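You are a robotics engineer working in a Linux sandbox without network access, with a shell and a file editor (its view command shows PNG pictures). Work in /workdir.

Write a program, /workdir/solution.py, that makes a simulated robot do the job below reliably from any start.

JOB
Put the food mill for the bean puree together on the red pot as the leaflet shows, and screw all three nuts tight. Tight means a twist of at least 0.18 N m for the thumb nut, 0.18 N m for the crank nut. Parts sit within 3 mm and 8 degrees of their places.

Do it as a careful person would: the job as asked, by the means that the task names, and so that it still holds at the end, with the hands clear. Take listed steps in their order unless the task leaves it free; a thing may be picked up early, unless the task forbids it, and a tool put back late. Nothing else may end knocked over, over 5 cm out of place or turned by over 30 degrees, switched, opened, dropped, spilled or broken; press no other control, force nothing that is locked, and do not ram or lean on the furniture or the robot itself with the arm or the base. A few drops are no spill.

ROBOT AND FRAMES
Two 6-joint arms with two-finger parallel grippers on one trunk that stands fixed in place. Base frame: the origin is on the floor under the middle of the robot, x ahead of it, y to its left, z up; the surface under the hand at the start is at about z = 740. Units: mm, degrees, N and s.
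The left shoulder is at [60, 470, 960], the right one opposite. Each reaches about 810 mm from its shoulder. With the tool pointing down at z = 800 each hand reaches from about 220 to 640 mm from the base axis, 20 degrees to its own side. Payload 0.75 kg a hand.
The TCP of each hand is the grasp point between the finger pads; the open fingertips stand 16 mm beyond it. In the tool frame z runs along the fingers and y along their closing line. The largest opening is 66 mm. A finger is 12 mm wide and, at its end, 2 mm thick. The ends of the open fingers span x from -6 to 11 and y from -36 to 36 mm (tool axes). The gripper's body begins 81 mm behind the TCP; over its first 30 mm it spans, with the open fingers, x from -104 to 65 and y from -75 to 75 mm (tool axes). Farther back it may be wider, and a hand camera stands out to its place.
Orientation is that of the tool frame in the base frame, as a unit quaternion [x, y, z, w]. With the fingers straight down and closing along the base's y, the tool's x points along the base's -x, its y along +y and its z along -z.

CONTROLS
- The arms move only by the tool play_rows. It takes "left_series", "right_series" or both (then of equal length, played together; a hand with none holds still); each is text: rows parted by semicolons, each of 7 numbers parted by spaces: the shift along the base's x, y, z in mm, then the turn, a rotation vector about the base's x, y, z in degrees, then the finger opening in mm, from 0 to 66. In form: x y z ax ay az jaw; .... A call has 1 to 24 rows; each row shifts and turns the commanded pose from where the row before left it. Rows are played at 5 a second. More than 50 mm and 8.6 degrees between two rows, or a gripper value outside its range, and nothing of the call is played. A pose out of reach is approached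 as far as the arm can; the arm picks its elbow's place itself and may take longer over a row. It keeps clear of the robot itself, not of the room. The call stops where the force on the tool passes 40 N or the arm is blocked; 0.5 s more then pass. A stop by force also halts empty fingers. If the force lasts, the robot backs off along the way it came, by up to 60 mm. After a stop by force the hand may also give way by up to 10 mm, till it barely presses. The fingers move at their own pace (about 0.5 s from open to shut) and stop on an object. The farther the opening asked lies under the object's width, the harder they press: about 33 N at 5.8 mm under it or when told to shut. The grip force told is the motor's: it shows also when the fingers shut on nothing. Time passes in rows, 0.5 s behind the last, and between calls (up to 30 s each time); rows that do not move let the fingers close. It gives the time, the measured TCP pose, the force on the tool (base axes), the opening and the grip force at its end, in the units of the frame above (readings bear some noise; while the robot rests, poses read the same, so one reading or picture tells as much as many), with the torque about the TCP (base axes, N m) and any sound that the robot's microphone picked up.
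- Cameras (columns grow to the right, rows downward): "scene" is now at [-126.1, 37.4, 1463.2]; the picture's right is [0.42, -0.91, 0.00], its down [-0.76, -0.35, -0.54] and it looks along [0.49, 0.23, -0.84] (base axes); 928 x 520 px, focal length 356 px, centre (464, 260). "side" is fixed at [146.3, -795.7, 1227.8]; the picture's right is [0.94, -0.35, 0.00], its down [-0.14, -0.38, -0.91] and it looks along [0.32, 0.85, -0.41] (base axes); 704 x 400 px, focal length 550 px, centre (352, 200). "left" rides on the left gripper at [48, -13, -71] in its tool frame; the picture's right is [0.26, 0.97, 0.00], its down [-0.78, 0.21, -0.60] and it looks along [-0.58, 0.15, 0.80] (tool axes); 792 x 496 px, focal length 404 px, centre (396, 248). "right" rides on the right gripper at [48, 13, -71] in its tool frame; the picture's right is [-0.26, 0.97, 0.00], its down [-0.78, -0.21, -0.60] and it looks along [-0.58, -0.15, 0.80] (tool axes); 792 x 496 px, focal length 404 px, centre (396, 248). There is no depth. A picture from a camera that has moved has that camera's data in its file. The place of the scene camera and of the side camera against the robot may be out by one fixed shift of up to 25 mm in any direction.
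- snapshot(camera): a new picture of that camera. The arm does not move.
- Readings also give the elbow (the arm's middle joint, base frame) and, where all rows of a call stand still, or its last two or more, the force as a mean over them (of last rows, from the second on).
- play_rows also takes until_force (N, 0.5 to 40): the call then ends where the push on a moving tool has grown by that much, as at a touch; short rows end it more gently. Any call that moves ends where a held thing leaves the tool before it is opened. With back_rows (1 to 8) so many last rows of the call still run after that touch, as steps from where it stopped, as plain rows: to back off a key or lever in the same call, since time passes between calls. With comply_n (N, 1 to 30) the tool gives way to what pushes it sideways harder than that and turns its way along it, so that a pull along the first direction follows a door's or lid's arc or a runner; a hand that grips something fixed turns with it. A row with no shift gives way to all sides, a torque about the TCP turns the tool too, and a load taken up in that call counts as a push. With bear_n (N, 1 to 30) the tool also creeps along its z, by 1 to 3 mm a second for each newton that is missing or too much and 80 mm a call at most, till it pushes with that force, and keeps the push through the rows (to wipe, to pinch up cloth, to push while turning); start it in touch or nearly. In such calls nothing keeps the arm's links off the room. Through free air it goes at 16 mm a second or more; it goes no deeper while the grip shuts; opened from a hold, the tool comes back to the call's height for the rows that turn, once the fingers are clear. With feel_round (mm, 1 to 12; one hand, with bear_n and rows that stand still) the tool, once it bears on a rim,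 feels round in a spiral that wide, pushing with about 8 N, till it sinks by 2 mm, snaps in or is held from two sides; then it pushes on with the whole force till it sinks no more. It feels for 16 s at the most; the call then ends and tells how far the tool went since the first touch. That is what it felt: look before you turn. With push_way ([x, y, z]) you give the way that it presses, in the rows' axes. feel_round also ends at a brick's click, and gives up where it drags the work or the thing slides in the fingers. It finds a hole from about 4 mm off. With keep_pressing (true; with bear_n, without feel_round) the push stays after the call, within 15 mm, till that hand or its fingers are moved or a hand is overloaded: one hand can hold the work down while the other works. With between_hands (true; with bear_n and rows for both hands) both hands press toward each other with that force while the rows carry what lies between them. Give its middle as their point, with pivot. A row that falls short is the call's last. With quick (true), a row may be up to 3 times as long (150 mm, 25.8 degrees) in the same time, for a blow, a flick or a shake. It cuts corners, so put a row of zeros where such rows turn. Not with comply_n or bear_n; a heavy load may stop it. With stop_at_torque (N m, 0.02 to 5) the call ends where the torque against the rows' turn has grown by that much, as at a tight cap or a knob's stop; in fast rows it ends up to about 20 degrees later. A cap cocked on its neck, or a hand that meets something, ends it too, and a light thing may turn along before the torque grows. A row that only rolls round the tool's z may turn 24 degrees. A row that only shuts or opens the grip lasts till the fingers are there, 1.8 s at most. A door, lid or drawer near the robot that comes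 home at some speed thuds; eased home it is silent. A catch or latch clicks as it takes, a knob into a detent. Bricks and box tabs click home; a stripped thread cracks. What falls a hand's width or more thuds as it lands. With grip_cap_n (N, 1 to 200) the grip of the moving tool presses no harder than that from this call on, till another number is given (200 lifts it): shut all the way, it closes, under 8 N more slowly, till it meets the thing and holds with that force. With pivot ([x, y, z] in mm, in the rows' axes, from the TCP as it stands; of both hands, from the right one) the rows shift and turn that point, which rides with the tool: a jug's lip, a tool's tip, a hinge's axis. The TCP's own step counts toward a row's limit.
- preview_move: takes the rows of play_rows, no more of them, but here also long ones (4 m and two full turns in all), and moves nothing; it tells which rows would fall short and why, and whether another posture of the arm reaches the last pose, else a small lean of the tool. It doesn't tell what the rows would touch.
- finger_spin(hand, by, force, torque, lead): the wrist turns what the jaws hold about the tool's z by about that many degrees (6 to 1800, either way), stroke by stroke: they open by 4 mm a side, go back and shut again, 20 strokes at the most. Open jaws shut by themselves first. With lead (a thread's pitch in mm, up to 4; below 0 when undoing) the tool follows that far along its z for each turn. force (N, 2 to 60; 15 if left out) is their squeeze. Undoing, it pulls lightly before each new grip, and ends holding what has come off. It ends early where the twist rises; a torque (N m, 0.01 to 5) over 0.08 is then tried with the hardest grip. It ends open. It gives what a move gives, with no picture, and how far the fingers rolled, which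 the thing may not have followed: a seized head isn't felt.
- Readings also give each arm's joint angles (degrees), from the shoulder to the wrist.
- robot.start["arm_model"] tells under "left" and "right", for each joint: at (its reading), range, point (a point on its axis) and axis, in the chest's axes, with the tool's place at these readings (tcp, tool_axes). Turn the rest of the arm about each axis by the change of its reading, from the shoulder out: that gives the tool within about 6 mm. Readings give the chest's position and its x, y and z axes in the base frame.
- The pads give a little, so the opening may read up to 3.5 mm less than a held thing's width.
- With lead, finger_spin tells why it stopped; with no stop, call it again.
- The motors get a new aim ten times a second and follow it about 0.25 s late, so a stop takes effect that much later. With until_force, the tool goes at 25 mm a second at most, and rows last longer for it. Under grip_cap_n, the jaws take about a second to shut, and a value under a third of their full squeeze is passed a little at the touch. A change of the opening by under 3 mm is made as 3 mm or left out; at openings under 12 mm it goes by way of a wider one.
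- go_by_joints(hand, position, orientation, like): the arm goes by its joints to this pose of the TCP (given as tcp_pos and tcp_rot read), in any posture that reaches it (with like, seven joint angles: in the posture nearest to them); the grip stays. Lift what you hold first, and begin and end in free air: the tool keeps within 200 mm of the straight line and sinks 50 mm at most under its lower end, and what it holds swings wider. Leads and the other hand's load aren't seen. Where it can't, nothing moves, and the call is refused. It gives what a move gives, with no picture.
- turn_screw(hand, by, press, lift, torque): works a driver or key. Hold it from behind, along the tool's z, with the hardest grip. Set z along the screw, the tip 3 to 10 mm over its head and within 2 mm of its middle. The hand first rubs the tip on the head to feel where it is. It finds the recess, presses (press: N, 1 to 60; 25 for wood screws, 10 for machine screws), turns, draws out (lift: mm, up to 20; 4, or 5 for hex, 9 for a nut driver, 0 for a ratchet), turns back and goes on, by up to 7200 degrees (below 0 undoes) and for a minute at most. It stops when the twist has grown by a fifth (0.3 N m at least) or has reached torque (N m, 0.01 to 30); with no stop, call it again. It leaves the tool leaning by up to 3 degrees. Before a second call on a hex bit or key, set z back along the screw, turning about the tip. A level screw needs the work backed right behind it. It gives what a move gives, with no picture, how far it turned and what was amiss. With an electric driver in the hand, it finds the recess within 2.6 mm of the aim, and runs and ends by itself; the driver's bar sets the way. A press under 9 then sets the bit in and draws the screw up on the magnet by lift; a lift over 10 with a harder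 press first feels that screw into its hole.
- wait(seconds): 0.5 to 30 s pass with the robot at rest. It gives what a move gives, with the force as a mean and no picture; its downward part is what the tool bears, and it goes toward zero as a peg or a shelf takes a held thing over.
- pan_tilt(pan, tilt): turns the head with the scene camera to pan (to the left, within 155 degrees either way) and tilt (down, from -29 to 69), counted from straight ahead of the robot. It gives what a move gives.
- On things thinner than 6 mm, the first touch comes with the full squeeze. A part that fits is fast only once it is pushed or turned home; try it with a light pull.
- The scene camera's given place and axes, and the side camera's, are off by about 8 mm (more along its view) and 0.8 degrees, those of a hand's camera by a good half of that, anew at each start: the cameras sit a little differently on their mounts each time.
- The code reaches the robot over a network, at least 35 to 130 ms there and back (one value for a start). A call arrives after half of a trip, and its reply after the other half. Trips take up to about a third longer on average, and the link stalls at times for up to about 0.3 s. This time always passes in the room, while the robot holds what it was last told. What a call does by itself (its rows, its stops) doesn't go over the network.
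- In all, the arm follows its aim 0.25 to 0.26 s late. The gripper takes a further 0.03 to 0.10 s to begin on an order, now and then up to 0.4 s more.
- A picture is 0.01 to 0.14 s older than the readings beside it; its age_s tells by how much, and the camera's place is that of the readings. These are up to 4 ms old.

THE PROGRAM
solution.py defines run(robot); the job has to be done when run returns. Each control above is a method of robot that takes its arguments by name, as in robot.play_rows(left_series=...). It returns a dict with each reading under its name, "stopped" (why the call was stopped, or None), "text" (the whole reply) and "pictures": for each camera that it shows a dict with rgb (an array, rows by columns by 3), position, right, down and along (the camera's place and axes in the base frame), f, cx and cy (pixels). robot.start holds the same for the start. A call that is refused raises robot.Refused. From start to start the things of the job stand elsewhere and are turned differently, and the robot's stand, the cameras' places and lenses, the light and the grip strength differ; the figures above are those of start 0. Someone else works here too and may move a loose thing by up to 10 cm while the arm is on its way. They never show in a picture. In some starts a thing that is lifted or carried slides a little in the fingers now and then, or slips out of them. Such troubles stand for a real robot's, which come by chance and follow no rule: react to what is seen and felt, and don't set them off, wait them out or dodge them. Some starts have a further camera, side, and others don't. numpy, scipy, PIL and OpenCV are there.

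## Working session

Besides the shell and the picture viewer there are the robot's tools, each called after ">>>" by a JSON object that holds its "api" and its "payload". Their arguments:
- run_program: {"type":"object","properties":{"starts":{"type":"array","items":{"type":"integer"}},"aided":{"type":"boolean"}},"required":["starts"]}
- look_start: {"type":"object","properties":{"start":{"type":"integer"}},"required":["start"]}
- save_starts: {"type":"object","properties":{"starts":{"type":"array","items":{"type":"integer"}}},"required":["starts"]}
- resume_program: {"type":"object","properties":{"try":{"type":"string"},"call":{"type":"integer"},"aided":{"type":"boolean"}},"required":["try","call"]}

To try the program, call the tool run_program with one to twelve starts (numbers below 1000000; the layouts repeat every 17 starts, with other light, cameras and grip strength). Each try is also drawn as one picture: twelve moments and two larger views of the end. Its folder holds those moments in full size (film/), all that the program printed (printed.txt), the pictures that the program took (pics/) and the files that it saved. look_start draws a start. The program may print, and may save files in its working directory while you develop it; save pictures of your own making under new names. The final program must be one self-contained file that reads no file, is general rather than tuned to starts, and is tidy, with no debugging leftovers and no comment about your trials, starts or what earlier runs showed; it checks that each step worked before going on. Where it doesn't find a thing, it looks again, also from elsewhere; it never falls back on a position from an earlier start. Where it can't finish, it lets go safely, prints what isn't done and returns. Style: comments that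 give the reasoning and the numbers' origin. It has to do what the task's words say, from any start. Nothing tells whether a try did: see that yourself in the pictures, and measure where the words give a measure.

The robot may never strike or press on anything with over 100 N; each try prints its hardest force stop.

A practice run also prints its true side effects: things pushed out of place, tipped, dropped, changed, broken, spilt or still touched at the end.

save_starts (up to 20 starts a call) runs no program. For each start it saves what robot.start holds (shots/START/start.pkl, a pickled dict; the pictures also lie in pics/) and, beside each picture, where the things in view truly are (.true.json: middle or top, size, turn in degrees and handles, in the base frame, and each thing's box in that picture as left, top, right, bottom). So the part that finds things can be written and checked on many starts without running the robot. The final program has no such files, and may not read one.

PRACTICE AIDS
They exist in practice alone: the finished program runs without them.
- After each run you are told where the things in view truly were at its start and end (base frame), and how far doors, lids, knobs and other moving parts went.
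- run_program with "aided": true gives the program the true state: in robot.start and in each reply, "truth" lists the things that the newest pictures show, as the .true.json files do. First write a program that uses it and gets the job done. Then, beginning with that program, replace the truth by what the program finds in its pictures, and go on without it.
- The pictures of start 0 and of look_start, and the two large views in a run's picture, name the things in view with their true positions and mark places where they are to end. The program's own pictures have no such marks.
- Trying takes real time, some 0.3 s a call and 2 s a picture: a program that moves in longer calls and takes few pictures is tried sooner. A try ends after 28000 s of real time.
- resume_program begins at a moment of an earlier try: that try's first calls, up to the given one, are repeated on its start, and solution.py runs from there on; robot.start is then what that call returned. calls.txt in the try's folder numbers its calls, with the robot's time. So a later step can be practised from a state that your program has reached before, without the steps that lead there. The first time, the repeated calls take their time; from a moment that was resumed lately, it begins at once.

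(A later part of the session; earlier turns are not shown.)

```bash
cd /workdir; cat src/f_arm.py src/g_find.py src/h_plan.py
```

```text
# ----------------------------------------------------------------------------------------
# Moving an arm whose joints are soft and have friction.
# ----------------------------------------------------------------------------------------

class Trouble(Exception):
    """A step didn't work; the text says what was seen or felt."""


class Arm:
    """A joint rests anywhere within a dead band round its aim, and that band sags with the
    load. So each aim leads the wanted angle by the sag and by half the band, and the rest is
    corrected from the readings. Only changes of the aim are sent, never the aim itself."""

    # Degrees, from the difference between commanded and read angles.
    SAG = np.array([0, -1.55, -.75, 0, 0, 0])
    BAND, BAND_PER_LOAD = np.array([.2, .05, .45, .12, .12, .25]), np.array([0, .93, 0, 0, 0, 0])
    # Turning a big joint back by less than this is less exact than making up for it elsewhere.
    LEAST_RETURN = np.array([.25, .25, .5, .04, .04, .1])
    # What errors cost: 1 mm sideways as much as 2.5 mm of height, 2 degrees of lean, 0.5 of yaw.
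    COST = np.array([1, 1, .4, .5, .5, 2])
    OPEN = 66.

    def __init__(self, robot, world, hand):
        self.robot, self.world, self.hand, self.chain = robot, world, hand, world.chains[hand]
        self.jaw = self.OPEN
        self.take_over(robot.start)

    def read(self, reply):
        T = from_quaternion(reply[self.hand + '_tcp_pos'], reply[self.hand + '_tcp_rot'])
        self.q, self.width = self.chain.joints(T), reply[self.hand + '_gripper_width']
        self.twist = -float(T[:3, 2] @ reply[self.hand + '_ft_torque'])     # what the hand exerts
        return reply

    def take_over(self, reply):
        """After a call in which the robot chose the aim, assume it is the read pose."""
        self.read(reply)
        self.way = np.zeros(6)
        self.aim = self.q + self.lead(self.q, self.way)
        return reply

    @property
    def tool(self):
        return self.world.tool(self.hand, self.q)

    def band(self, q):
        return self.BAND + self.BAND_PER_LOAD * np.abs(self.chain.weight(q))

    def lead(self, q, way):
        return self.SAG * self.chain.weight(q) + way * self.band(q)

    def play(self, steps, **options):
        rows = ['%.3f %.3f %.3f %.4f %.4f %.4f %.1f' % (*step, self.jaw) for step in steps]
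        for first in range(0, len(rows), 24):
            series = {self.hand + '_series': ';'.join(rows[first:first + 24])}
            reply = self.read(self.robot.play_rows(**series, **options))
            if reply['stopped']:
                self.take_over(reply)
                if 'stop_at_torque' in options:
                    break
                raise Trouble('the %s arm was stopped: %s' % (self.hand, reply['stopped']))
        return reply

    def follow(self, path, rest, touching=False):
        """Run through the joint angles in `path`, a row each, then stand for `rest` rows.
        Unless the tool may be touching something, the lag is then taken to be the dead band."""
        start, way = self.q, self.way.copy()
        moved, before, aims = np.zeros(6, bool), self.q, [self.aim]
        for q in path:
            moving = np.abs(q - before) > 1e-4
            way[moving], moved = np.sign(q - before)[moving], moved | moving
            if before is start:                 # take up the slack before anything moves
                aims.append(np.where(moving, start + self.lead(start, way), self.aim))
            aims.append(np.where(moved, q + self.lead(q, way), self.aim))
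            before = q
        steps, poses = [], [self.chain.tool(aim) for aim in aims]
        for A, B in zip(poses, poses[1:]):
            step = np.r_[(B - A)[:3, 3], rotvec((B @ inv(A))[:3, :3])]
            count = int(np.ceil(max(norm(step[:3]) / 48, norm(step[3:]) / 8.4, 1e-6)))
            steps += [step / count] * count
        self.aim, self.way = aims[-1], way
        self.play(steps + [np.zeros(6)] * rest)
        if not touching:
            self.aim = np.where(moved, self.q + self.lead(self.q, way), self.aim)

    def swing(self, T, speed=40., rest=3):
        """A long move: round the waist, so that it neither cuts through the arm's own stand
        nor rolls the wrist past its stop. `speed` is the most mm in a row."""
        start, goal, free = self.q, self.world.joints_for(self.hand, T), np.r_[0, 1, 1, 1, 1, 0]
        A, B = self.chain.tool(start * free), self.chain.tool(goal * free)
        turn = np.abs(goal - start)
        if turn[3] > 40:                        # a straight path might straighten the wrist
            free = 0 * free
        length = norm((B - A)[:3, 3]) + turn[0] * RAD * norm((A + B)[:2, 3] / 2
                                                              - self.chain.shoulder[:2])
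        angle = norm(change_between(A, B)[3:]) + abs(goal[5] - start[5] - goal[0] + start[0])
        count = int(np.ceil(max(length / speed, angle / min(8., speed / 4)))) + 2
        # The first and last two rows are shorter, so that a held part isn't jerked.
        pace = np.minimum(np.minimum(np.arange(count), np.arange(count)[::-1]) + 1, 3)
        self.follow([np.where(free, self.chain.joints(blend(A, B, share)),
                              start + share * (goal - start))
                     for share in np.cumsum(pace) / pace.sum()], rest)

    def toward(self, T, point):
        """Joint angles that bring `point` (tool frame) to its place under T and spare the
        joints tiny returns."""
        goal = self.world.joints_for(self.hand, T)
        step = goal - self.q
        axes, points = self.chain.axes(goal)
        tip = carried(self.chain.tool(goal), point)
        J = self.COST[:, None] * np.c_[np.cross(axes, tip - points) * RAD, axes].T
        hold, wanted = np.zeros(6, bool), J @ step
        for _ in range(3):
            hold |= np.abs(step) < np.where(step * self.way > 0, 0.03, self.LEAST_RETURN)
            A = J * ~hold
            start = (goal - self.q) * ~hold
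            step = start + np.linalg.solve(A.T @ A + 0.05 * np.eye(6), A.T @ (wanted - A @ start))
        return self.q + step

    def glide(self, T, point=(0, 0, 0), speed=6., rest=3, touching=False):
        """A short, straight move."""
        goal = self.toward(T, point)
        A, B = self.chain.tool(self.q), self.chain.tool(goal)
        change = change_between(A, B)
        count = int(np.ceil(max(norm(change[:3]), 3 * norm(change[3:]), 1e-6) / speed))
        still = np.abs(goal - self.q) < 1e-6
        path = [np.where(still, self.q, self.chain.joints(blend(A, B, (i + 1) / count)))
                for i in range(count)]
        self.follow(path, rest, touching)

    def error(self, T, point=(0, 0, 0)):
        """How far `point` (base axes) and the tool's turn are from their places under T."""
        tool = self.tool
        return np.r_[carried(tool, point) - carried(T, point), rotvec((tool @ inv(T))[:3, :3])]

    def settle(self, T, point=(0, 0, 0), within=0.3, tries=6):
        """Correct until `point` is within so many mm sideways; height and lean count less."""
        for _ in range(tries):
            error = self.error(T, point)
            if (norm(error[:2]) < within and abs(error[2]) < 1 + 5 * within
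                    and norm(error[3:5]) < 0.6 + within and abs(error[5]) < 0.05 + within):
                return True
            self.glide(T, point, speed=3.)
        return False

    @property
    def rolled(self):
        """The last joint's angle about the tool's z, which is clockwise seen from above."""
        return self.chain.sense * self.q[5]

    def roll(self, to, rate=23.5, **options):
        """Turn the last joint alone, by `rate` degrees a row."""
        angle, axis = to - self.rolled, self.chain.tool(self.aim)[:3, 2]
        count = int(np.ceil(abs(angle) / rate + 1e-6))
        reply = self.play([np.r_[0, 0, 0, axis * angle / count]] * count, **options)
        self.aim[5], self.way[5] = self.q[5], 0
        return reply

    def grip(self, opening, force=200):
        """Set the fingers and tell the opening that they reach."""
        self.jaw = float(np.clip(opening, 0, self.OPEN))
        self.play([np.zeros(6)], grip_cap_n=force)
        return self.width

    def look(self):
        picture = self.robot.snapshot(camera=self.hand)['pictures'][self.hand]
        return View(self.hand, picture, self.q)


# ----------------------------------------------------------------------------------------
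# Finding parts whose place isn't known: by their edges and colours, and by the calm round them.
# ----------------------------------------------------------------------------------------

PLATFORM = (186., 836.)                         # front edge and top of the plate under the arms
WORK_AREA = np.array([(170., -620.), (760., 820.)])            # x and y of all that arms reach
LEAFLET_AREA = WORK_AREA + [(400, 0), (200, 0)]                # it stands behind the parts

# Points on each part's surface, by their colour. The parts are looked for in this order.
MARKS = {
    POT: {'red': circle(95.5, 50, 16), 'pale': np.r_[circle(45, 6), circle(88, 60)]},
    LEAFLET: {'pale': [(x, .61 * z - 93, z) for x in (-190, -60, 60, 190) for z in (15, 120, 240)]},
    BOWL: {'dark': [(x, y, 77) for x in (-138, -115, 115, 138) for y in (-7, 7)]},
    PADDLE: {'pale': circle(40, 14, 12), 'dark': circle(10.5, 29.5)},
    SIEVE: {'pale': np.r_[circle(48, 3.5), circle(28, 3.5), circle(11, 3.5)]},
    BAR: {'pale': [(x, 0, 10.2) for x in (-95, -70, -45, -20, 20, 45, 70, 95)]},
    CRANK: {'pale': [(x, y, 9) for x in (14, 28, 42) for y in (-5, 5)],
            'warm': [(KNOB, 0, 46.5)]},
    CRANK_NUT: {'red': circle(6, 22.2, 4)},
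    THUMB_NUT: {'dark': circle(6, 19, 4)},
    BUSH: {'pale': np.r_[circle(12.3, 24), circle(9.5, 41.2)]},
}


@functools.lru_cache(maxsize=None)
def surroundings(part):
    """Points on the table, about 13 mm outside the part."""
    if part is LEAFLET:
        return np.array([(x, -106, 0) for x in np.linspace(-200, 200, 7)]
                        + [(x, .61 * z - 92, z) for x in (-228, 228) for z in range(0, 150, 25)])
    rings = part.bodies
    points = np.vstack([circle(r + 13, 0, 12) + (x, y, 0) for x, y, _, r, _ in rings])
    apart = np.hypot(points[:, :1] - rings[:, 0], points[:, 1:2] - rings[:, 1]) - rings[:, 3]
    points = points[apart.min(1) > 11]
    return points[::len(points) // 16 + 1]


def grid(low, high, step):
    """Points of the plane z = 0, as an array of rows by columns by 3."""
    x, y = (np.arange(low[i], high[i] + step / 4, step) for i in (0, 1))
    return np.stack(np.meshgrid(x, y, [0.], indexing='ij'), -1)[:, :, 0]


class Finder:
    """Maps of one picture, at about 2.5 mm a pixel, in which many poses are scored at once."""

    DIRECTIONS = 8

    def __init__(self, world, view):
        self.table, self.eye = world.table, world.eye(view)
        self.view = view.reduced(min(1., (self.eye[2, 3] - self.table) / view.f / 2))
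        dx, dy = self.view.slopes
        edges = []
        for normal in circle(1, 0, 2 * self.DIRECTIONS)[:self.DIRECTIONS]:
            across = ((dx * normal[0] + dy * normal[1]) ** 2).sum(2)
            along = ((dy * normal[0] - dx * normal[1]) ** 2).sum(2)
            square = across * (across / (across + along + 1e-9)) ** 6
            edges.append(cv2.GaussianBlur(square / (square + (1.5 * FAINT_EDGE) ** 2), (0, 0), 0.7))
        # Steel and plastic are neutral and wood is warm, though hardly so in the window's glare.
        # That glare also greys black parts, so dark means darker than what is round it.
        r, g, b = cv2.GaussianBlur(self.view.rgb.astype(np.float32), (0, 0), 0.6).transpose(2, 0, 1)
        self.warmth, self.rosiness = (r - b) / (r + b + 20), (r - g) / (r + g + 20)
        red, warm = ramp(self.rosiness - .45 * self.warmth, .06, .14), ramp(self.warmth, .07, .19)
        backdrop = cv2.morphologyEx(np.ascontiguousarray(r), cv2.MORPH_CLOSE, np.ones((25, 25)))
        dark, plain = ramp(r / (backdrop + 1), .8, .55), (1 - red) * (1 - warm)
        colours = {'red': red, 'warm': warm * (1 - red), 'dark': plain * dark,
                   'pale': plain * ramp(r / np.median(r), .35, .6) * (1 - .6 * dark),
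                   'calm': 1 - np.max(edges, axis=0)}
        self.layer = {name: self.DIRECTIONS + i for i, name in enumerate(colours)}
        self.maps = np.array(edges + list(colours.values()), np.float32)
        self.cover([(x, y, PLATFORM[1]) for x in (60, PLATFORM[0]) for y in (-560, 560)])

    def cover(self, points):
        """Nothing is to be found within the convex hull of these points."""
        points = carried(inv(self.eye), points)
        if points[:, 2].min() > 20:
            self.view.block(points, 0)
        blocked = self.view.blocked > 0
        blocked[[0, -1]] = blocked[:, [0, -1]] = True
        self.maps[:, blocked] = -1

    def explain(self, part, T):
        """The part is known to be at T: no other can be found in its pixels."""
        if part is LEAFLET:
            return self.cover(carried(T, part.shape.points))
        for x, y, _, radius, top in part.bodies:
            self.cover(carried(T, np.r_[circle(.9 * radius, 0, 12), circle(radius, top, 12)]
                               + (x, y, 0)))

    def pixels(self, points, shifts):
        """Row and column of each point after each shift."""
        back = inv(self.eye)
        seen = (carried(back, points).T[:, None].astype(np.float32)
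                + (back[:3, :3] @ shifts.T)[..., None].astype(np.float32))
        zoom = self.view.f / np.maximum(seen[2], 1)
        return tuple(np.clip(seen[i] * zoom + np.float32(self.view.centre[i] + .5), 0,
                             self.maps.shape[2 - i] - 1).astype(np.int32) for i in (1, 0))

    def mean(self, layers, points, shifts):
        """The maps' mean at the points, for each shift. Covered points weigh a third."""
        values = self.maps[(layers, *self.pixels(points, shifts))]
        covered = (values < 0).sum(1)
        return (values.sum(1) + covered) / (len(points) - covered * 2 / 3 + 1e-3)

    def table_top(self):
        """The outline of the wooden table within the work area."""
        places = grid(*WORK_AREA, 4.)
        where = self.pixels([self.table * UP], places.reshape(-1, 3))
        warmth = self.warmth[where] * (self.rosiness[where] > .03)
        wood = (warmth > .6 * np.percentile(warmth, 80)).reshape(places.shape[:2]).astype(np.uint8)
        wood = cv2.morphologyEx(wood, cv2.MORPH_OPEN, np.ones((13, 13)))       # drops its legs
        return cv2.convexHull(places[wood > 0][:, :2].astype(np.float32))

    def likeness(self, part, T, shifts, colours):
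        """How well the colours at these points of the part agree, after each shift."""
        eye, score = (inv(T) @ self.eye)[:3, 3], 1.
        for colour, points in colours.items():
            points = np.array(points, float)
            points = carried(T, points[~part.shape.hides(points, eye)])
            score = score * (.2 + .8 * self.mean(self.layer[colour], points, shifts))
        return score

    def scores(self, part, T, shifts, most_points):
        """How well the part's edges and colours agree at T, moved by each of the shifts."""
        eye, seen = (inv(T) @ self.eye)[:3, 3], inv(self.eye) @ T
        points, tangents = part.shape.edges(eye)
        keep = np.flatnonzero(~part.shape.hides(points, eye))
        keep = keep[::len(keep) // most_points + 1]
        run = (self.view.project(carried(seen, points[keep] + tangents[keep]))
               - self.view.project(carried(seen, points[keep])))
        layers = np.rint(np.arctan2(-run[:, 0], run[:, 1]) / np.pi * self.DIRECTIONS).astype(int)
        return (self.mean(layers % self.DIRECTIONS, carried(T, points[keep]), shifts)
                * self.likeness(part, T, shifts, MARKS[part]))

    def search(self, part, area, allowed=None):
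        """A few likely (score, pose) pairs for the part on the table, with its x and y within
        the area and near the `allowed` outline."""
        def best_of(place, step, shifts, roughly):
            # The leaflet faces the robot.
            yaws = np.arange(-120, -60, 3) if part is LEAFLET else np.arange(0, part.period or 1, step)
            poses = [upright(place, yaw) for yaw in yaws]
            scores = np.array([self.scores(part, T, shifts, 40 if roughly else 400) for T in poses])
            turn, around = scores.argmax(0), {'calm': surroundings(part)}
            scores = scores.max(0)
            for k in np.unique(turn):
                scores[turn == k] *= self.likeness(part, poses[k], shifts[turn == k], around)
            i = np.argmax(scores)
            return float(scores[i]), shifted(poses[turn[i]], shifts[i])

        step, found = 5 if part is BAR else 12, []
        tile = grid((-80, -80), (75, 75), 5.).reshape(-1, 3)
        for place in grid(area[0] + 80, area[1] + 79, 160.).reshape(-1, 3) + self.table * UP:
            shifts = tile[[np.all(p < area[1]) and (
                allowed is None or cv2.pointPolygonTest(allowed, tuple(p), True) > -25)
                for p in (place + tile)[:, :2]]]
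            if len(shifts):
                found.append(best_of(place, step, shifts, True))
        near = grid((-4.5, -4.5), (4.5, 4.5), 1.5).reshape(-1, 3)
        return [best_of(T[:3, 3], step / 2, near, False)
                for _, T in sorted(found, key=lambda entry: -entry[0])[:3]]


# ----------------------------------------------------------------------------------------
# Choosing grasps and places: what is in reach, and what keeps the hand clear.
# ----------------------------------------------------------------------------------------

DOWN = pose(turn=(0, 180, 0))
FORK = np.array([3., 0, 7])     # where the knob lies between the fingers, in the tool's frame
REACH = 588.            # shoulder to wrist; the arm is straight at 606, and soft just before


def level(T):
    """The tool pose T, set straight down."""
    return upright(T[:3, 3], yaw_of(T @ DOWN)) @ DOWN


@functools.lru_cache(maxsize=None)
def hand_points(opening):
    """Points on the outside of the gripper, in the tool's frame."""
    points = []
    for depth in np.arange(0, 97, 6.):          # the fingers widen from the tips to their slides
        back, front = max(-1.8 - .36 * depth, -25), 7.8 + .21 * depth if depth < 45 else 32
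        points += [(x, side * (opening / 2 + y), FINGERTIP - depth)
                   for x in np.linspace(back, front, 2 + int(depth / 18)) for side in (1, -1)
                   for y in (0, min(2.5 + .43 * depth, 31))]
    points += [(x, y, -81) for x in np.linspace(-104, 65, 13) for y in np.linspace(-75, 75, 11)]
    points += [(x, y, -58) for x in (40, 53, 66) for y in (-28, -14, 0, 14, 28)]       # camera
    points += [(*(60 * heading(a))[:2], z) for a in range(0, 360, 45) for z in (-140, -210)]
    return np.array(points)


def bodies_at(part, T):
    """The part's rings (x, y, inner radius, outer radius, top) in the base frame."""
    rings = part.bodies.copy()
    tops = carried(T, rings[:, [0, 1, 4]])
    rings[:, :2], rings[:, 4] = tops[:, :2], tops[:, 2]
    return rings


def gap_between(these, those):
    """The least distance between two sets of rings in plan view."""
    apart = np.hypot(these[:, :1] - those[:, 0], these[:, 1:2] - those[:, 1])
    return float((apart - these[:, 3:4] - those[:, 3]).min())


class Room:
    """What a hand must keep clear of. Hands come from above, so everything counts as solid
    from its top down."""

    def __init__(self, world, things, reserved=()):
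        """`reserved` are further rings that have to stay free."""
        self.world = world
        stands = [(*chain.shoulder[:2], 0, 75, 1000) for chain in world.chains.values()]
        self.rings = np.vstack([stands, *reserved] + [bodies_at(t.part, t.T) for t in things])

    def gaps(self, T, opening):
        """The hand's distance from each ring and from the platform."""
        points, rings = carried(T, hand_points(round(opening))), self.rings
        rings = rings[np.linalg.norm(rings[:, :2] - T[:2, 3], axis=1) < rings[:, 3] + 260]
        radius = np.hypot(points[:, :1] - rings[:, 0], points[:, 1:2] - rings[:, 1])
        aside = np.maximum(np.maximum(rings[:, 2] - radius, radius - rings[:, 3]), 0)
        above = np.maximum(points[:, 2:] - rings[:, 4], 0)
        platform = np.hypot(*np.maximum(points[:, ::2] - PLATFORM, 0).T).min()
        return np.r_[np.hypot(aside, above).min(0), platform]

    def gap_round(self, part, T):
        """How far the part, standing at T, is from the others in plan view."""
        own = bodies_at(part, T)
        return min(gap_between(own, self.rings), (own[:, 0] - own[:, 3]).min() - PLATFORM[0])

    def cost(self, hand, T, opening, least_gap=5.):
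        """How awkward the tool pose is; infinite if it is out of reach or too tight."""
        chain = self.world.chains[hand]
        if chain.stretch(T) >= REACH:
            return np.inf
        q = self.world.joints_for(hand, T)
        spare = np.minimum(q - chain.limits[:, 0], chain.limits[:, 1] - q)
        if q[4] < 14 or abs(q[3]) > 140 or np.any(spare < (8, 3, 8, 8, 8, 8)):
            return np.inf
        gaps = self.gaps(T, opening)
        if gaps.min() < least_gap:
            return np.inf
        return (float(np.sum(np.maximum(24 - gaps, 0) ** 2)) / 20 + (abs(q[3]) + abs(q[5])) / 40
                + max(25 - q[4], 0) / 2 + max(chain.stretch(T) - 540, 0) / 10)


class Grasp:
    """A tool pose `G` in a part's frame: turned by `yaw`, tilted about the closing line so as
    to reach farther, and leaning across it so as to keep clear of something."""

    def __init__(self, grip, yaw, tilt=0., lean=0.):
        self.grip, self.yaw, self.tilt, self.lean = grip, yaw, tilt, lean
        R = upright((0, 0, 0), yaw) @ pose(turn=(0, -tilt, 0)) @ pose(turn=(lean, 0, 0)) @ DOWN
        corners = [(x, y * (grip.opening / 2 + 2.5), FINGERTIP)
                   for x in (-1.8, 7.8) for y in (1, -1)]
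        lowest = carried(R, corners)[:, 2].min()
        self.G = shifted(R, grip.place - np.r_[carried(R, grip.pad)[:2], lowest])
        self.cost = abs(tilt) / 3 + abs(lean)

    @property
    def held(self):
        """The part's pose in the tool's frame: the flat pads square it up when they close."""
        return inv(Grasp(self.grip, self.yaw, self.tilt).G)


@functools.lru_cache(maxsize=None)
def grasps(part, for_fitting):
    """Parts are fitted with the tool upright; they are only carried over with a tilt."""
    found = []
    for grip in part.grips:
        if grip.for_fitting or not for_fitting:
            tilts = (0,) if for_fitting else (0, 10, 20, 28, 35, -10, -20, -28)
            found += [Grasp(grip, yaw, tilt, lean) for tilt in tilts
                      for yaw in range(0, 360, 180 if grip.square else 15)
                      for lean in ((0, 8, -8) if part in (BAR, CRANK) and grip.square else (0,))]
    return found


def turns(part):
    """The turns about its axis after which the part is the same as before."""
    return range(0, 360, part.period or 15)


def best_turn(room, part, seat, held, opening, rolls=(-180, 180)):
    """The cost and the pose of the part for the handiest way to lay it on its seat, with the
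    wrist's roll within the given range."""
    chain, choices = room.world.chains['left'], []
    for turn in turns(part):
        T = seat @ upright((0, 0, 0), turn)
        handy = rolls[0] < chain.sense * chain.joints(T @ inv(held))[5] < rolls[1]
        choices.append((room.cost('left', T @ inv(held), opening, 0) if handy else np.inf, T))
    return min(choices, key=lambda choice: choice[0])


def crank_side(world, T):
    """Of the two ways along the bar of a mill at T, the one toward the right shoulder."""
    toward = bearing(world.chains['right'].shoulder - T[:3, 3])
    return toward + wrap(yaw_of(T) - toward, 180)


def fork_round_knob(room, crank):
    """The cost and the pose for the right hand to reach in from the side, its camera on top
    and its fingers either side of the crank's knob. The left hand needs the room above."""
    knob, choices = carried(crank, (KNOB, 0, 37)), []
    for aside in range(-45, 46, 5):
        for pitch in (15, 20):
            R = (upright((0, 0, 0), yaw_of(crank) + 180 + aside) @ pose(turn=(0, 90 + pitch, 0))
                 @ upright((0, 0, 0), 180))
            T = shifted(R, knob - carried(R, FORK))
            choices.append((room.cost('right', T, 30, 2) + abs(aside) / 6 + pitch / 5, T))
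    return min(choices, key=lambda choice: choice[0])


def fitting_grasp(room, part, T, seat):
    """The left hand's best grasp of the part at T for laying it on its seat, or None."""
    best, least = None, np.inf
    for grasp in grasps(part, True):
        cost = grasp.cost + room.cost('left', T @ grasp.G, grasp.grip.opening)
        if cost < least and part.period and seat is not None:
            cost += best_turn(room, part, seat, grasp.held, grasp.grip.opening)[0]
        if cost < least:
            best, least = grasp, cost
    return best


def carrying_grasps(room, hand, part, T):
    """The hand's possible grasps of the part at T: the best for each grip and tilt."""
    best = {}
    for grasp in grasps(part, False):
        key = (id(grasp.grip), grasp.tilt)
        cost = grasp.cost + room.cost(hand, T @ grasp.G, grasp.grip.opening)
        if cost < best.get(key, (np.inf,))[0]:
            best[key] = (cost, grasp)
    return sorted(best.values(), key=lambda choice: choice[0])


def plan_carry(room, hand, part, T, spots, suits):
    """A grasp at T and a pose on one of the (ranked) spots that `suits`, or None."""
    choices, best, least = carrying_grasps(room, hand, part, T), None, np.inf
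    shoulder = room.world.chains[hand].shoulder
    for spot_cost, spot in spots:
        # The part turns with the arm's waist, and the wrist can add to that.
        swing = bearing(spot - shoulder) - bearing(T[:3, 3] - shoulder)
        for grasp_cost, grasp in choices:
            for turn in (0, 25, -25, 50, -50, 90, -90):
                if spot_cost + grasp_cost >= least:
                    break
                there = upright(spot, yaw_of(T) + swing + turn) @ pose(-grasp.grip.place * (1, 1, 0))
                if room.gap_round(part, there) < 10:
                    continue
                cost = spot_cost + grasp_cost + room.cost(hand, there @ grasp.G, grasp.grip.opening)
                if cost < least and suits(there):
                    best, least = (grasp, there), cost
                    break
    return best
```

```bash
cd /workdir; cat src/i_hands.py
```

```text
# ----------------------------------------------------------------------------------------
# Looking at things, finding them, picking them up and setting them down.
# ----------------------------------------------------------------------------------------

# How well a pose is known before a picture is taken: mm along x, y, z, then degrees.
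JUST_FOUND = (30, 30, .2, .1, .1, 7)
JUST_SET_DOWN = (2.5, 2.5, .2, .1, .1, 4)
JUST_GRIPPED = (1.2, .3, .8, .7, 2, 1)
SLID_IN_GRIP = (4, .6, 4, 2, 7, 4)
NEAR_FIT = np.diag([1, 1, 1, .1, .1, 2.]) # the covariance for fitting once more
GOOD_FIT = 0.42         # share of an outline on edges; a true fit has 0.5 to 0.9
GOOD_FIND = 0.12        # that share times the Finder's score; a true find has 0.15 to 0.7
EXPECTED = 0.35         # stands in for the Finder's score where a thing is thought to be


class Workbench:
    def __init__(self, robot):
        self.robot, self.world = robot, World(robot.start)
        self.left, self.right = (Arm(robot, self.world, hand) for hand in ('left', 'right'))
        self.standing = []                      # the Things on the table and in the mill
        self.mill = []                          # of these, the pot and what is on it, in order
        self.held = {'left': None, 'right': None}
        self.fingers = {hand: self.world.add(Thing(None, np.eye(4), [.1] * 6, hand))
                        for hand in self.held}
        self.table_top = None

    def room(self, *without, reserved=()):
        return Room(self.world, [thing for thing in self.standing if thing not in without], reserved)

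    def loose(self, part):
        return [thing for thing in self.standing if thing.part is part and thing not in self.mill]

    def on_table(self, rings):
        """Whether they stand on it, with 15 mm to spare for what the head camera may be out."""
        return all(cv2.pointPolygonTest(self.table_top, (x, y), True) > min(radius, 70) + 15
                   for x, y, _, radius, _ in rings)

    def stand(self, part, T, sigma, rise=0., instead_of=None):
        """Note that the part stands at T from now on."""
        thing = self.world.add(Thing(part, upright(T[:3, 3], yaw_of(T)), sigma, rise=rise))
        self.standing = [other for other in self.standing if other is not instead_of] + [thing]
        self.mill = [thing if other is instead_of else other for other in self.mill]
        return thing

    # --- pictures ---

    def look(self, arm):
        """A hand camera's picture, with the fingers and their slides marked as covering it."""
        view, fingers = arm.look(), self.fingers[arm.hand]
        self.world.keep_only([*self.standing, *self.held.values(), *self.fingers.values()])
        if arm.width > 60 and len(fingers.fits) < 6:            # they tell where the camera sits
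            fit = Fit(view, finger_shape(arm.width), *self.world.expect(view, fingers))
            if fit.support > GOOD_FIT:
                self.world.learn(fingers, fit)
        to_camera = inv(self.world.mount(arm.hand))
        for corners in ([(7.8, 0, 16.2), (-1.8, 0, 16.2), (7.8, 2.5, 16.2), (-24, 6, -45),
                         (-24, 29, -45), (20.5, 29, -45), (20.5, 4, -45)],
                        [(18, 3, -28), (18, 24, -26), (31, 4, -46), (31, 32, -46), (-24, 6, -45),
                         (-24, 32, -45)]):
            for side in (1, -1):
                points = (np.array(corners) + (0, arm.width / 2, 0)) * (1, side, 1)
                view.block(carried(to_camera, points), 3)
        return view

    def covering(self, view, thing):
        """The other things that may hide some of this one, as the camera sees them."""
        if thing.hand:
            return []
        others = [other for other in self.standing
                  if other is not thing and norm(other.place - thing.place) < 300]
        others += [self.held[view.camera]] if self.held.get(view.camera) else []
        return [(other.part.shape, self.world.seen_from(view, other)) for other in others]

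    def measure(self, view, thing, least_shown=0.25):
        """Whether the picture shows the thing about where it is thought to be; learn from it."""
        fit = Fit(view, thing.part.shape, *self.world.expect(view, thing),
                  self.covering(view, thing))
        good = fit.support > GOOD_FIT and fit.shown > least_shown
        trace(self, view, thing, fit, good)
        if good:
            self.world.learn(thing, fit)
        return good

    def measure_others(self, view, without):
        """Whatever else is in plain view helps to calibrate the arm."""
        for thing in self.standing:
            T = self.world.seen_from(view, thing)
            if (thing is not without and thing not in self.mill[2:] and thing.part is not LEAFLET
                    and not thing.covered and 80 < T[2, 3] and norm(T[:3, 3]) < 420
                    and view.is_open(view.project(T[:3, 3]))):
                self.measure(view, thing, least_shown=0.6)

    def finder(self, view, without=None):
        finder = Finder(self.world, view)
        for thing in self.standing:
            if thing is not without:
                finder.explain(thing.part, thing.T)
        return finder

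    def fit_anew(self, view, part, T):
        """Fit the part to the picture near T, wherever the robot's calibration would put it."""
        guess = self.world.add(Thing(part, T, JUST_FOUND, rise=0.))
        (seen, covariance), others = self.world.expect(view, guess), self.covering(view, guess)
        self.world.things.remove(guess)
        covariance[:2] = covariance[:, :2] = 0
        covariance[[0, 1], [0, 1]] = 3. ** 2
        fit = Fit(view, part.shape, seen, covariance, others)
        if part in (POT, PADDLE) and fit.support > GOOD_FIT - .1:
            fit = Fit(view, part.shape, best_yaw(view, part, fit.T, others), NEAR_FIT, others)
        return fit

    def locate(self, view, finder, part, area, former=None):
        """Search the area for the part and tell its Thing, or None. That is the `former` one
        if it hasn't moved; otherwise the former is struck off."""
        self.standing = [thing for thing in self.standing if thing is not former]
        candidates = finder.search(part, area, None if part is LEAFLET else self.table_top)
        if former:
            seen, covariance = self.world.expect(view, former)
            near = Fit(view, part.shape, seen, covariance, self.covering(view, former))
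            candidates.insert(0, (EXPECTED, self.world.eye(view) @ near.T))
        fit, most = None, GOOD_FIND
        for score, T in candidates:
            if score > most:
                other = self.fit_anew(view, part, upright(T[:3, 3], yaw_of(T)))
                worth = score * other.support * min(1.5 * other.shown, 1)
                if other.support > GOOD_FIT + .06 and worth > most:
                    fit, most = other, worth
        if fit is None:
            return None
        thing = None
        if former:
            off = yaw_of(inv(seen) @ fit.T)
            same = fit.T @ upright((0, 0, 0), wrap(off, part.period or 1e-3) - off)
            change = change_between(seen, same)
            if change @ np.linalg.solve(covariance + np.eye(6), change) < 30:
                thing, fit = former, Fit(view, part.shape, same, NEAR_FIT, self.covering(view, former))
                self.standing.append(former)
        thing = thing or self.stand(part, self.world.eye(view) @ fit.T, JUST_FOUND)
        trace(self, view, thing, fit, True)
        self.world.learn(thing, fit)
        if thing is not former: note('found', part.name, 'worth', most, thing.place, yaw_of(thing.T), former and former.place)
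        return thing

    def missing(self):
        known = [thing.part for thing in [*self.standing, *self.held.values()] if thing]
        return [part for part in MARKS
                for _ in range((2 if part is THUMB_NUT else 1) - known.count(part))]

    def find_missing(self, view):
        if not self.missing():
            return
        finder = self.finder(view)
        for part in self.missing():
            thing = self.locate(view, finder, part, LEAFLET_AREA if part is LEAFLET else WORK_AREA)
            if thing:
                finder.explain(part, thing.T)

    def survey(self):
        """With both arms out of the way, the head camera sees the whole table. Check that the
        loose things are still where they were, and search for those that aren't."""
        self.park(self.left)
        self.park(self.right)
        if self.table_top is None:
            self.robot.pan_tilt(pan=14, tilt=52)                # at the middle of the work area
        view = View('scene', self.robot.snapshot(camera='scene')['pictures']['scene'])
        self.table_top = Finder(self.world, view).table_top()
        for thing in list(self.standing):
            if thing not in self.mill and thing.part is not LEAFLET:
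                fit = Fit(view, thing.part.shape, *self.world.expect(view, thing),
                          self.covering(view, thing))
                if fit.shown > .6 and fit.support < GOOD_FIT:
                    note('gone', thing.part.name, fit.support, thing.place)
                    self.standing.remove(thing)
                elif not thing.fits and fit.support > GOOD_FIT:
                    self.world.learn(thing, fit)
        self.find_missing(view)

    def sweep(self, part):
        """Search with the hands' cameras, which see what is hidden from the head."""
        for arm, other in ((self.left, self.right), (self.right, self.left)):
            self.park(other)
            inward = -np.sign(arm.chain.shoulder[1])
            for radius, angle in ((230, 55), (230, 25), (230, -5), (400, 0), (400, 28), (400, 55)):
                place = arm.chain.shoulder + radius * heading(inward * angle) + 80 * UP
                self.travel(arm, upright(place, inward * angle) @ pose(turn=(0, 15, 0)) @ DOWN)
                self.find_missing(self.look(arm))
                if part not in self.missing():
                    return

    def require(self, part, head_first=True):
        """Make sure that the part's place is known."""
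        for search in (self.survey, lambda: self.sweep(part))[::1 if head_first else -1]:
            if not self.loose(part):
                search()
        if not self.loose(part):
            raise Trouble('the %s is not found standing on the table' % part.name)

    # --- moves ---

    def lowest(self, arm, T):
        """Height of the lowest point of the hand and of what it holds, with the tool at T."""
        points, held = hand_points(round(arm.jaw)), self.held[arm.hand]
        if held:
            rings = held.part.bodies
            points = np.vstack([points] + [carried(held.T, rings[:, :3] * (1, 1, 0) + np.outer(
                rings[:, 3], heading(a))) for a in range(0, 360, 90)])
        return carried(T, points)[:, 2].min()

    def within_reach(self, arm, T, reach=REACH + 6):
        """T, drawn in toward the shoulder as far as it has to be."""
        wrist = T[:3, 3] - arm.chain.hand * T[:3, 2] - arm.chain.shoulder
        farthest = np.sqrt(max(reach ** 2 - wrist[2] ** 2, 0))
        return shifted(T, -heading(bearing(wrist)) * max(norm(wrist[:2]) - farthest, 0))

    def overhead(self, arm, T):
        """T, raised till hand and load pass over every part; the tallest stands 104 mm high."""
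        top = max([self.world.table + 104] + [thing.place[2] + thing.part.height
                                              for thing in self.mill])
        return self.within_reach(arm, shifted(T, UP * max(top + 22 - self.lowest(arm, T), 0)))

    def rise(self, arm, rest=0):
        """Straight up, out of whatever stands round the hand."""
        start, end = arm.tool, self.overhead(arm, arm.tool)
        height = end[2, 3] - start[2, 3]
        if height > 8:
            steps = np.unique(np.minimum(np.cumsum([3, 7, 14] + [24] * 12), height))
            arm.follow([self.world.joints_for(arm.hand, self.within_reach(
                arm, shifted(start, UP * step))) for step in steps], rest)

    def travel(self, arm, T, speed=40.):
        """Up, over and down to T."""
        if norm((T - arm.tool)[:2, 3]) > 25 or norm(change_between(arm.tool, T)[3:]) > 20:
            self.rise(arm)
            over = self.overhead(arm, T)
            if over[2, 3] < T[2, 3] + 5:
                return arm.swing(T, speed)
            arm.swing(over, speed, rest=1)
        arm.glide(T, speed=20.)

    def park(self, arm):
        """Out of the other arm's way and out of the head camera's view of the table."""
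        side = np.sign(arm.chain.shoulder[1])
        place = arm.chain.shoulder + 250 * heading(side * 35) + 30 * UP
        if norm(arm.tool[:3, 3] - place) > 30:
            self.travel(arm, upright(place, side * 35) @ DOWN)

    def viewpoint(self, arm, tool, place, distance):
        """The tool, turned as in `tool`, where its camera sees `place` clear of the fingers."""
        slant = np.interp(distance, (240, 330), (25, 32)) * RAD    # large things need the middle
        direction = np.array([-np.sin(slant), 0, np.cos(slant)])
        spot = self.world.mount(arm.hand)[:3, 3] * (1, 0, 1) + distance * direction
        return self.overhead(arm, shifted(tool, place - carried(tool, spot)))

    # --- picking up and setting down ---

    def inspect(self, arm, thing, tool):
        """Look at the thing from above with the tool turned as in `tool`. Tell its Thing, which
        is a new one if it has been moved, or None if it isn't near."""
        part = thing.part
        middle = carried(thing.T, np.r_[part.bodies[:, :2].mean(0), part.height / 2])
        self.park(self.right if arm is self.left else self.left)
        self.travel(arm, self.viewpoint(arm, tool, middle, 330 if part in (POT, BOWL, BAR) else 240))
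        view = self.look(arm)
        # Someone may have moved it by up to 100 mm.
        area = thing.place[:2] + np.array([[-125], [125]])
        thing = self.locate(view, self.finder(view, thing), part, area, thing)
        if thing:
            self.measure_others(view, thing)
        return thing

    def close_in(self, arm, thing, grasp):
        """Bring the fingers round the thing and shut them. Tells the tool's offset from the
        grasp, or None, with the hand open, if the thing isn't there."""
        grip = grasp.grip
        self.travel(arm, self.within_reach(arm, shifted(thing.T @ grasp.G, UP * 45)))
        if not self.measure(self.look(arm), thing, least_shown=0.15):
            return None
        arm.jaw = grip.opening
        arm.glide(shifted(thing.T @ grasp.G, UP * 22), PAD, speed=10.)
        arm.settle(shifted(thing.T @ grasp.G, UP * 22), PAD, within=2., tries=2)
        arm.glide(shifted(thing.T @ grasp.G, UP * 5), PAD)
        self.measure(self.look(arm), thing, least_shown=0.1)
        arm.glide(thing.T @ grasp.G, PAD, speed=2.5, touching=True)
        arm.settle(thing.T @ grasp.G, PAD, within=1.2, tries=2)
        offset = change_between(thing.T @ grasp.G, arm.tool)[:3] * (1, 0, 1)
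        arm.grip(0)
        note('gripped', thing.part.name, arm.width, offset)
        if grip.agrees(arm.width):
            return offset
        arm.grip(grip.opening)
        return None

    def pick(self, arm, thing, grasp):
        """Take the thing up. Tells False, with the hand empty, if it isn't where it was."""
        offset = self.close_in(arm, thing, grasp)
        if offset is None:
            self.rise(arm)
            arm.jaw = arm.OPEN
            return False
        self.standing.remove(thing)
        self.held[arm.hand] = self.world.add(Thing(thing.part, shifted(grasp.held, -offset),
                                                   JUST_GRIPPED, arm.hand))
        self.rise(arm, rest=2)
        self.check_grip(arm, self.look(arm))
        return True

    def check_grip(self, arm, view):
        """Measure how the part lies in the fingers now."""
        former = self.held[arm.hand]
        if any(grip.agrees(arm.width) for grip in former.part.grips):
            for sigma in (JUST_GRIPPED, SLID_IN_GRIP):
                held = self.world.add(Thing(former.part, former.T, sigma, arm.hand))
                if self.measure(view, held, least_shown=0.1):
                    self.held[arm.hand] = held
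                    note('  in hand', change_between(inv(former.T), inv(held.T)))
                    return held
        raise Trouble('the %s is not seen in the fingers' % former.part.name)

    def let_go(self, arm, sigma, rise=0.):
        held = self.held[arm.hand]
        T = arm.tool @ held.T
        arm.grip(arm.width + 18)
        self.held[arm.hand] = None
        thing = self.stand(held.part, T, sigma, rise)
        self.rise(arm)
        arm.jaw = arm.OPEN
        return thing

    def set_down(self, arm, there):
        """Put the held part on the table, pressing a little so that it surely stands."""
        self.travel(arm, shifted(there, UP * 20) @ inv(self.held[arm.hand].T), speed=30.)
        held = self.check_grip(arm, self.look(arm)).T
        arm.glide(shifted(there, UP * 6) @ inv(held), held[:3, 3])
        arm.glide(shifted(there, UP * -3.5) @ inv(held), held[:3, 3], speed=2., touching=True)
        note('set down', (arm.tool @ held - there)[2, 3])
        return self.let_go(arm, JUST_SET_DOWN)
```

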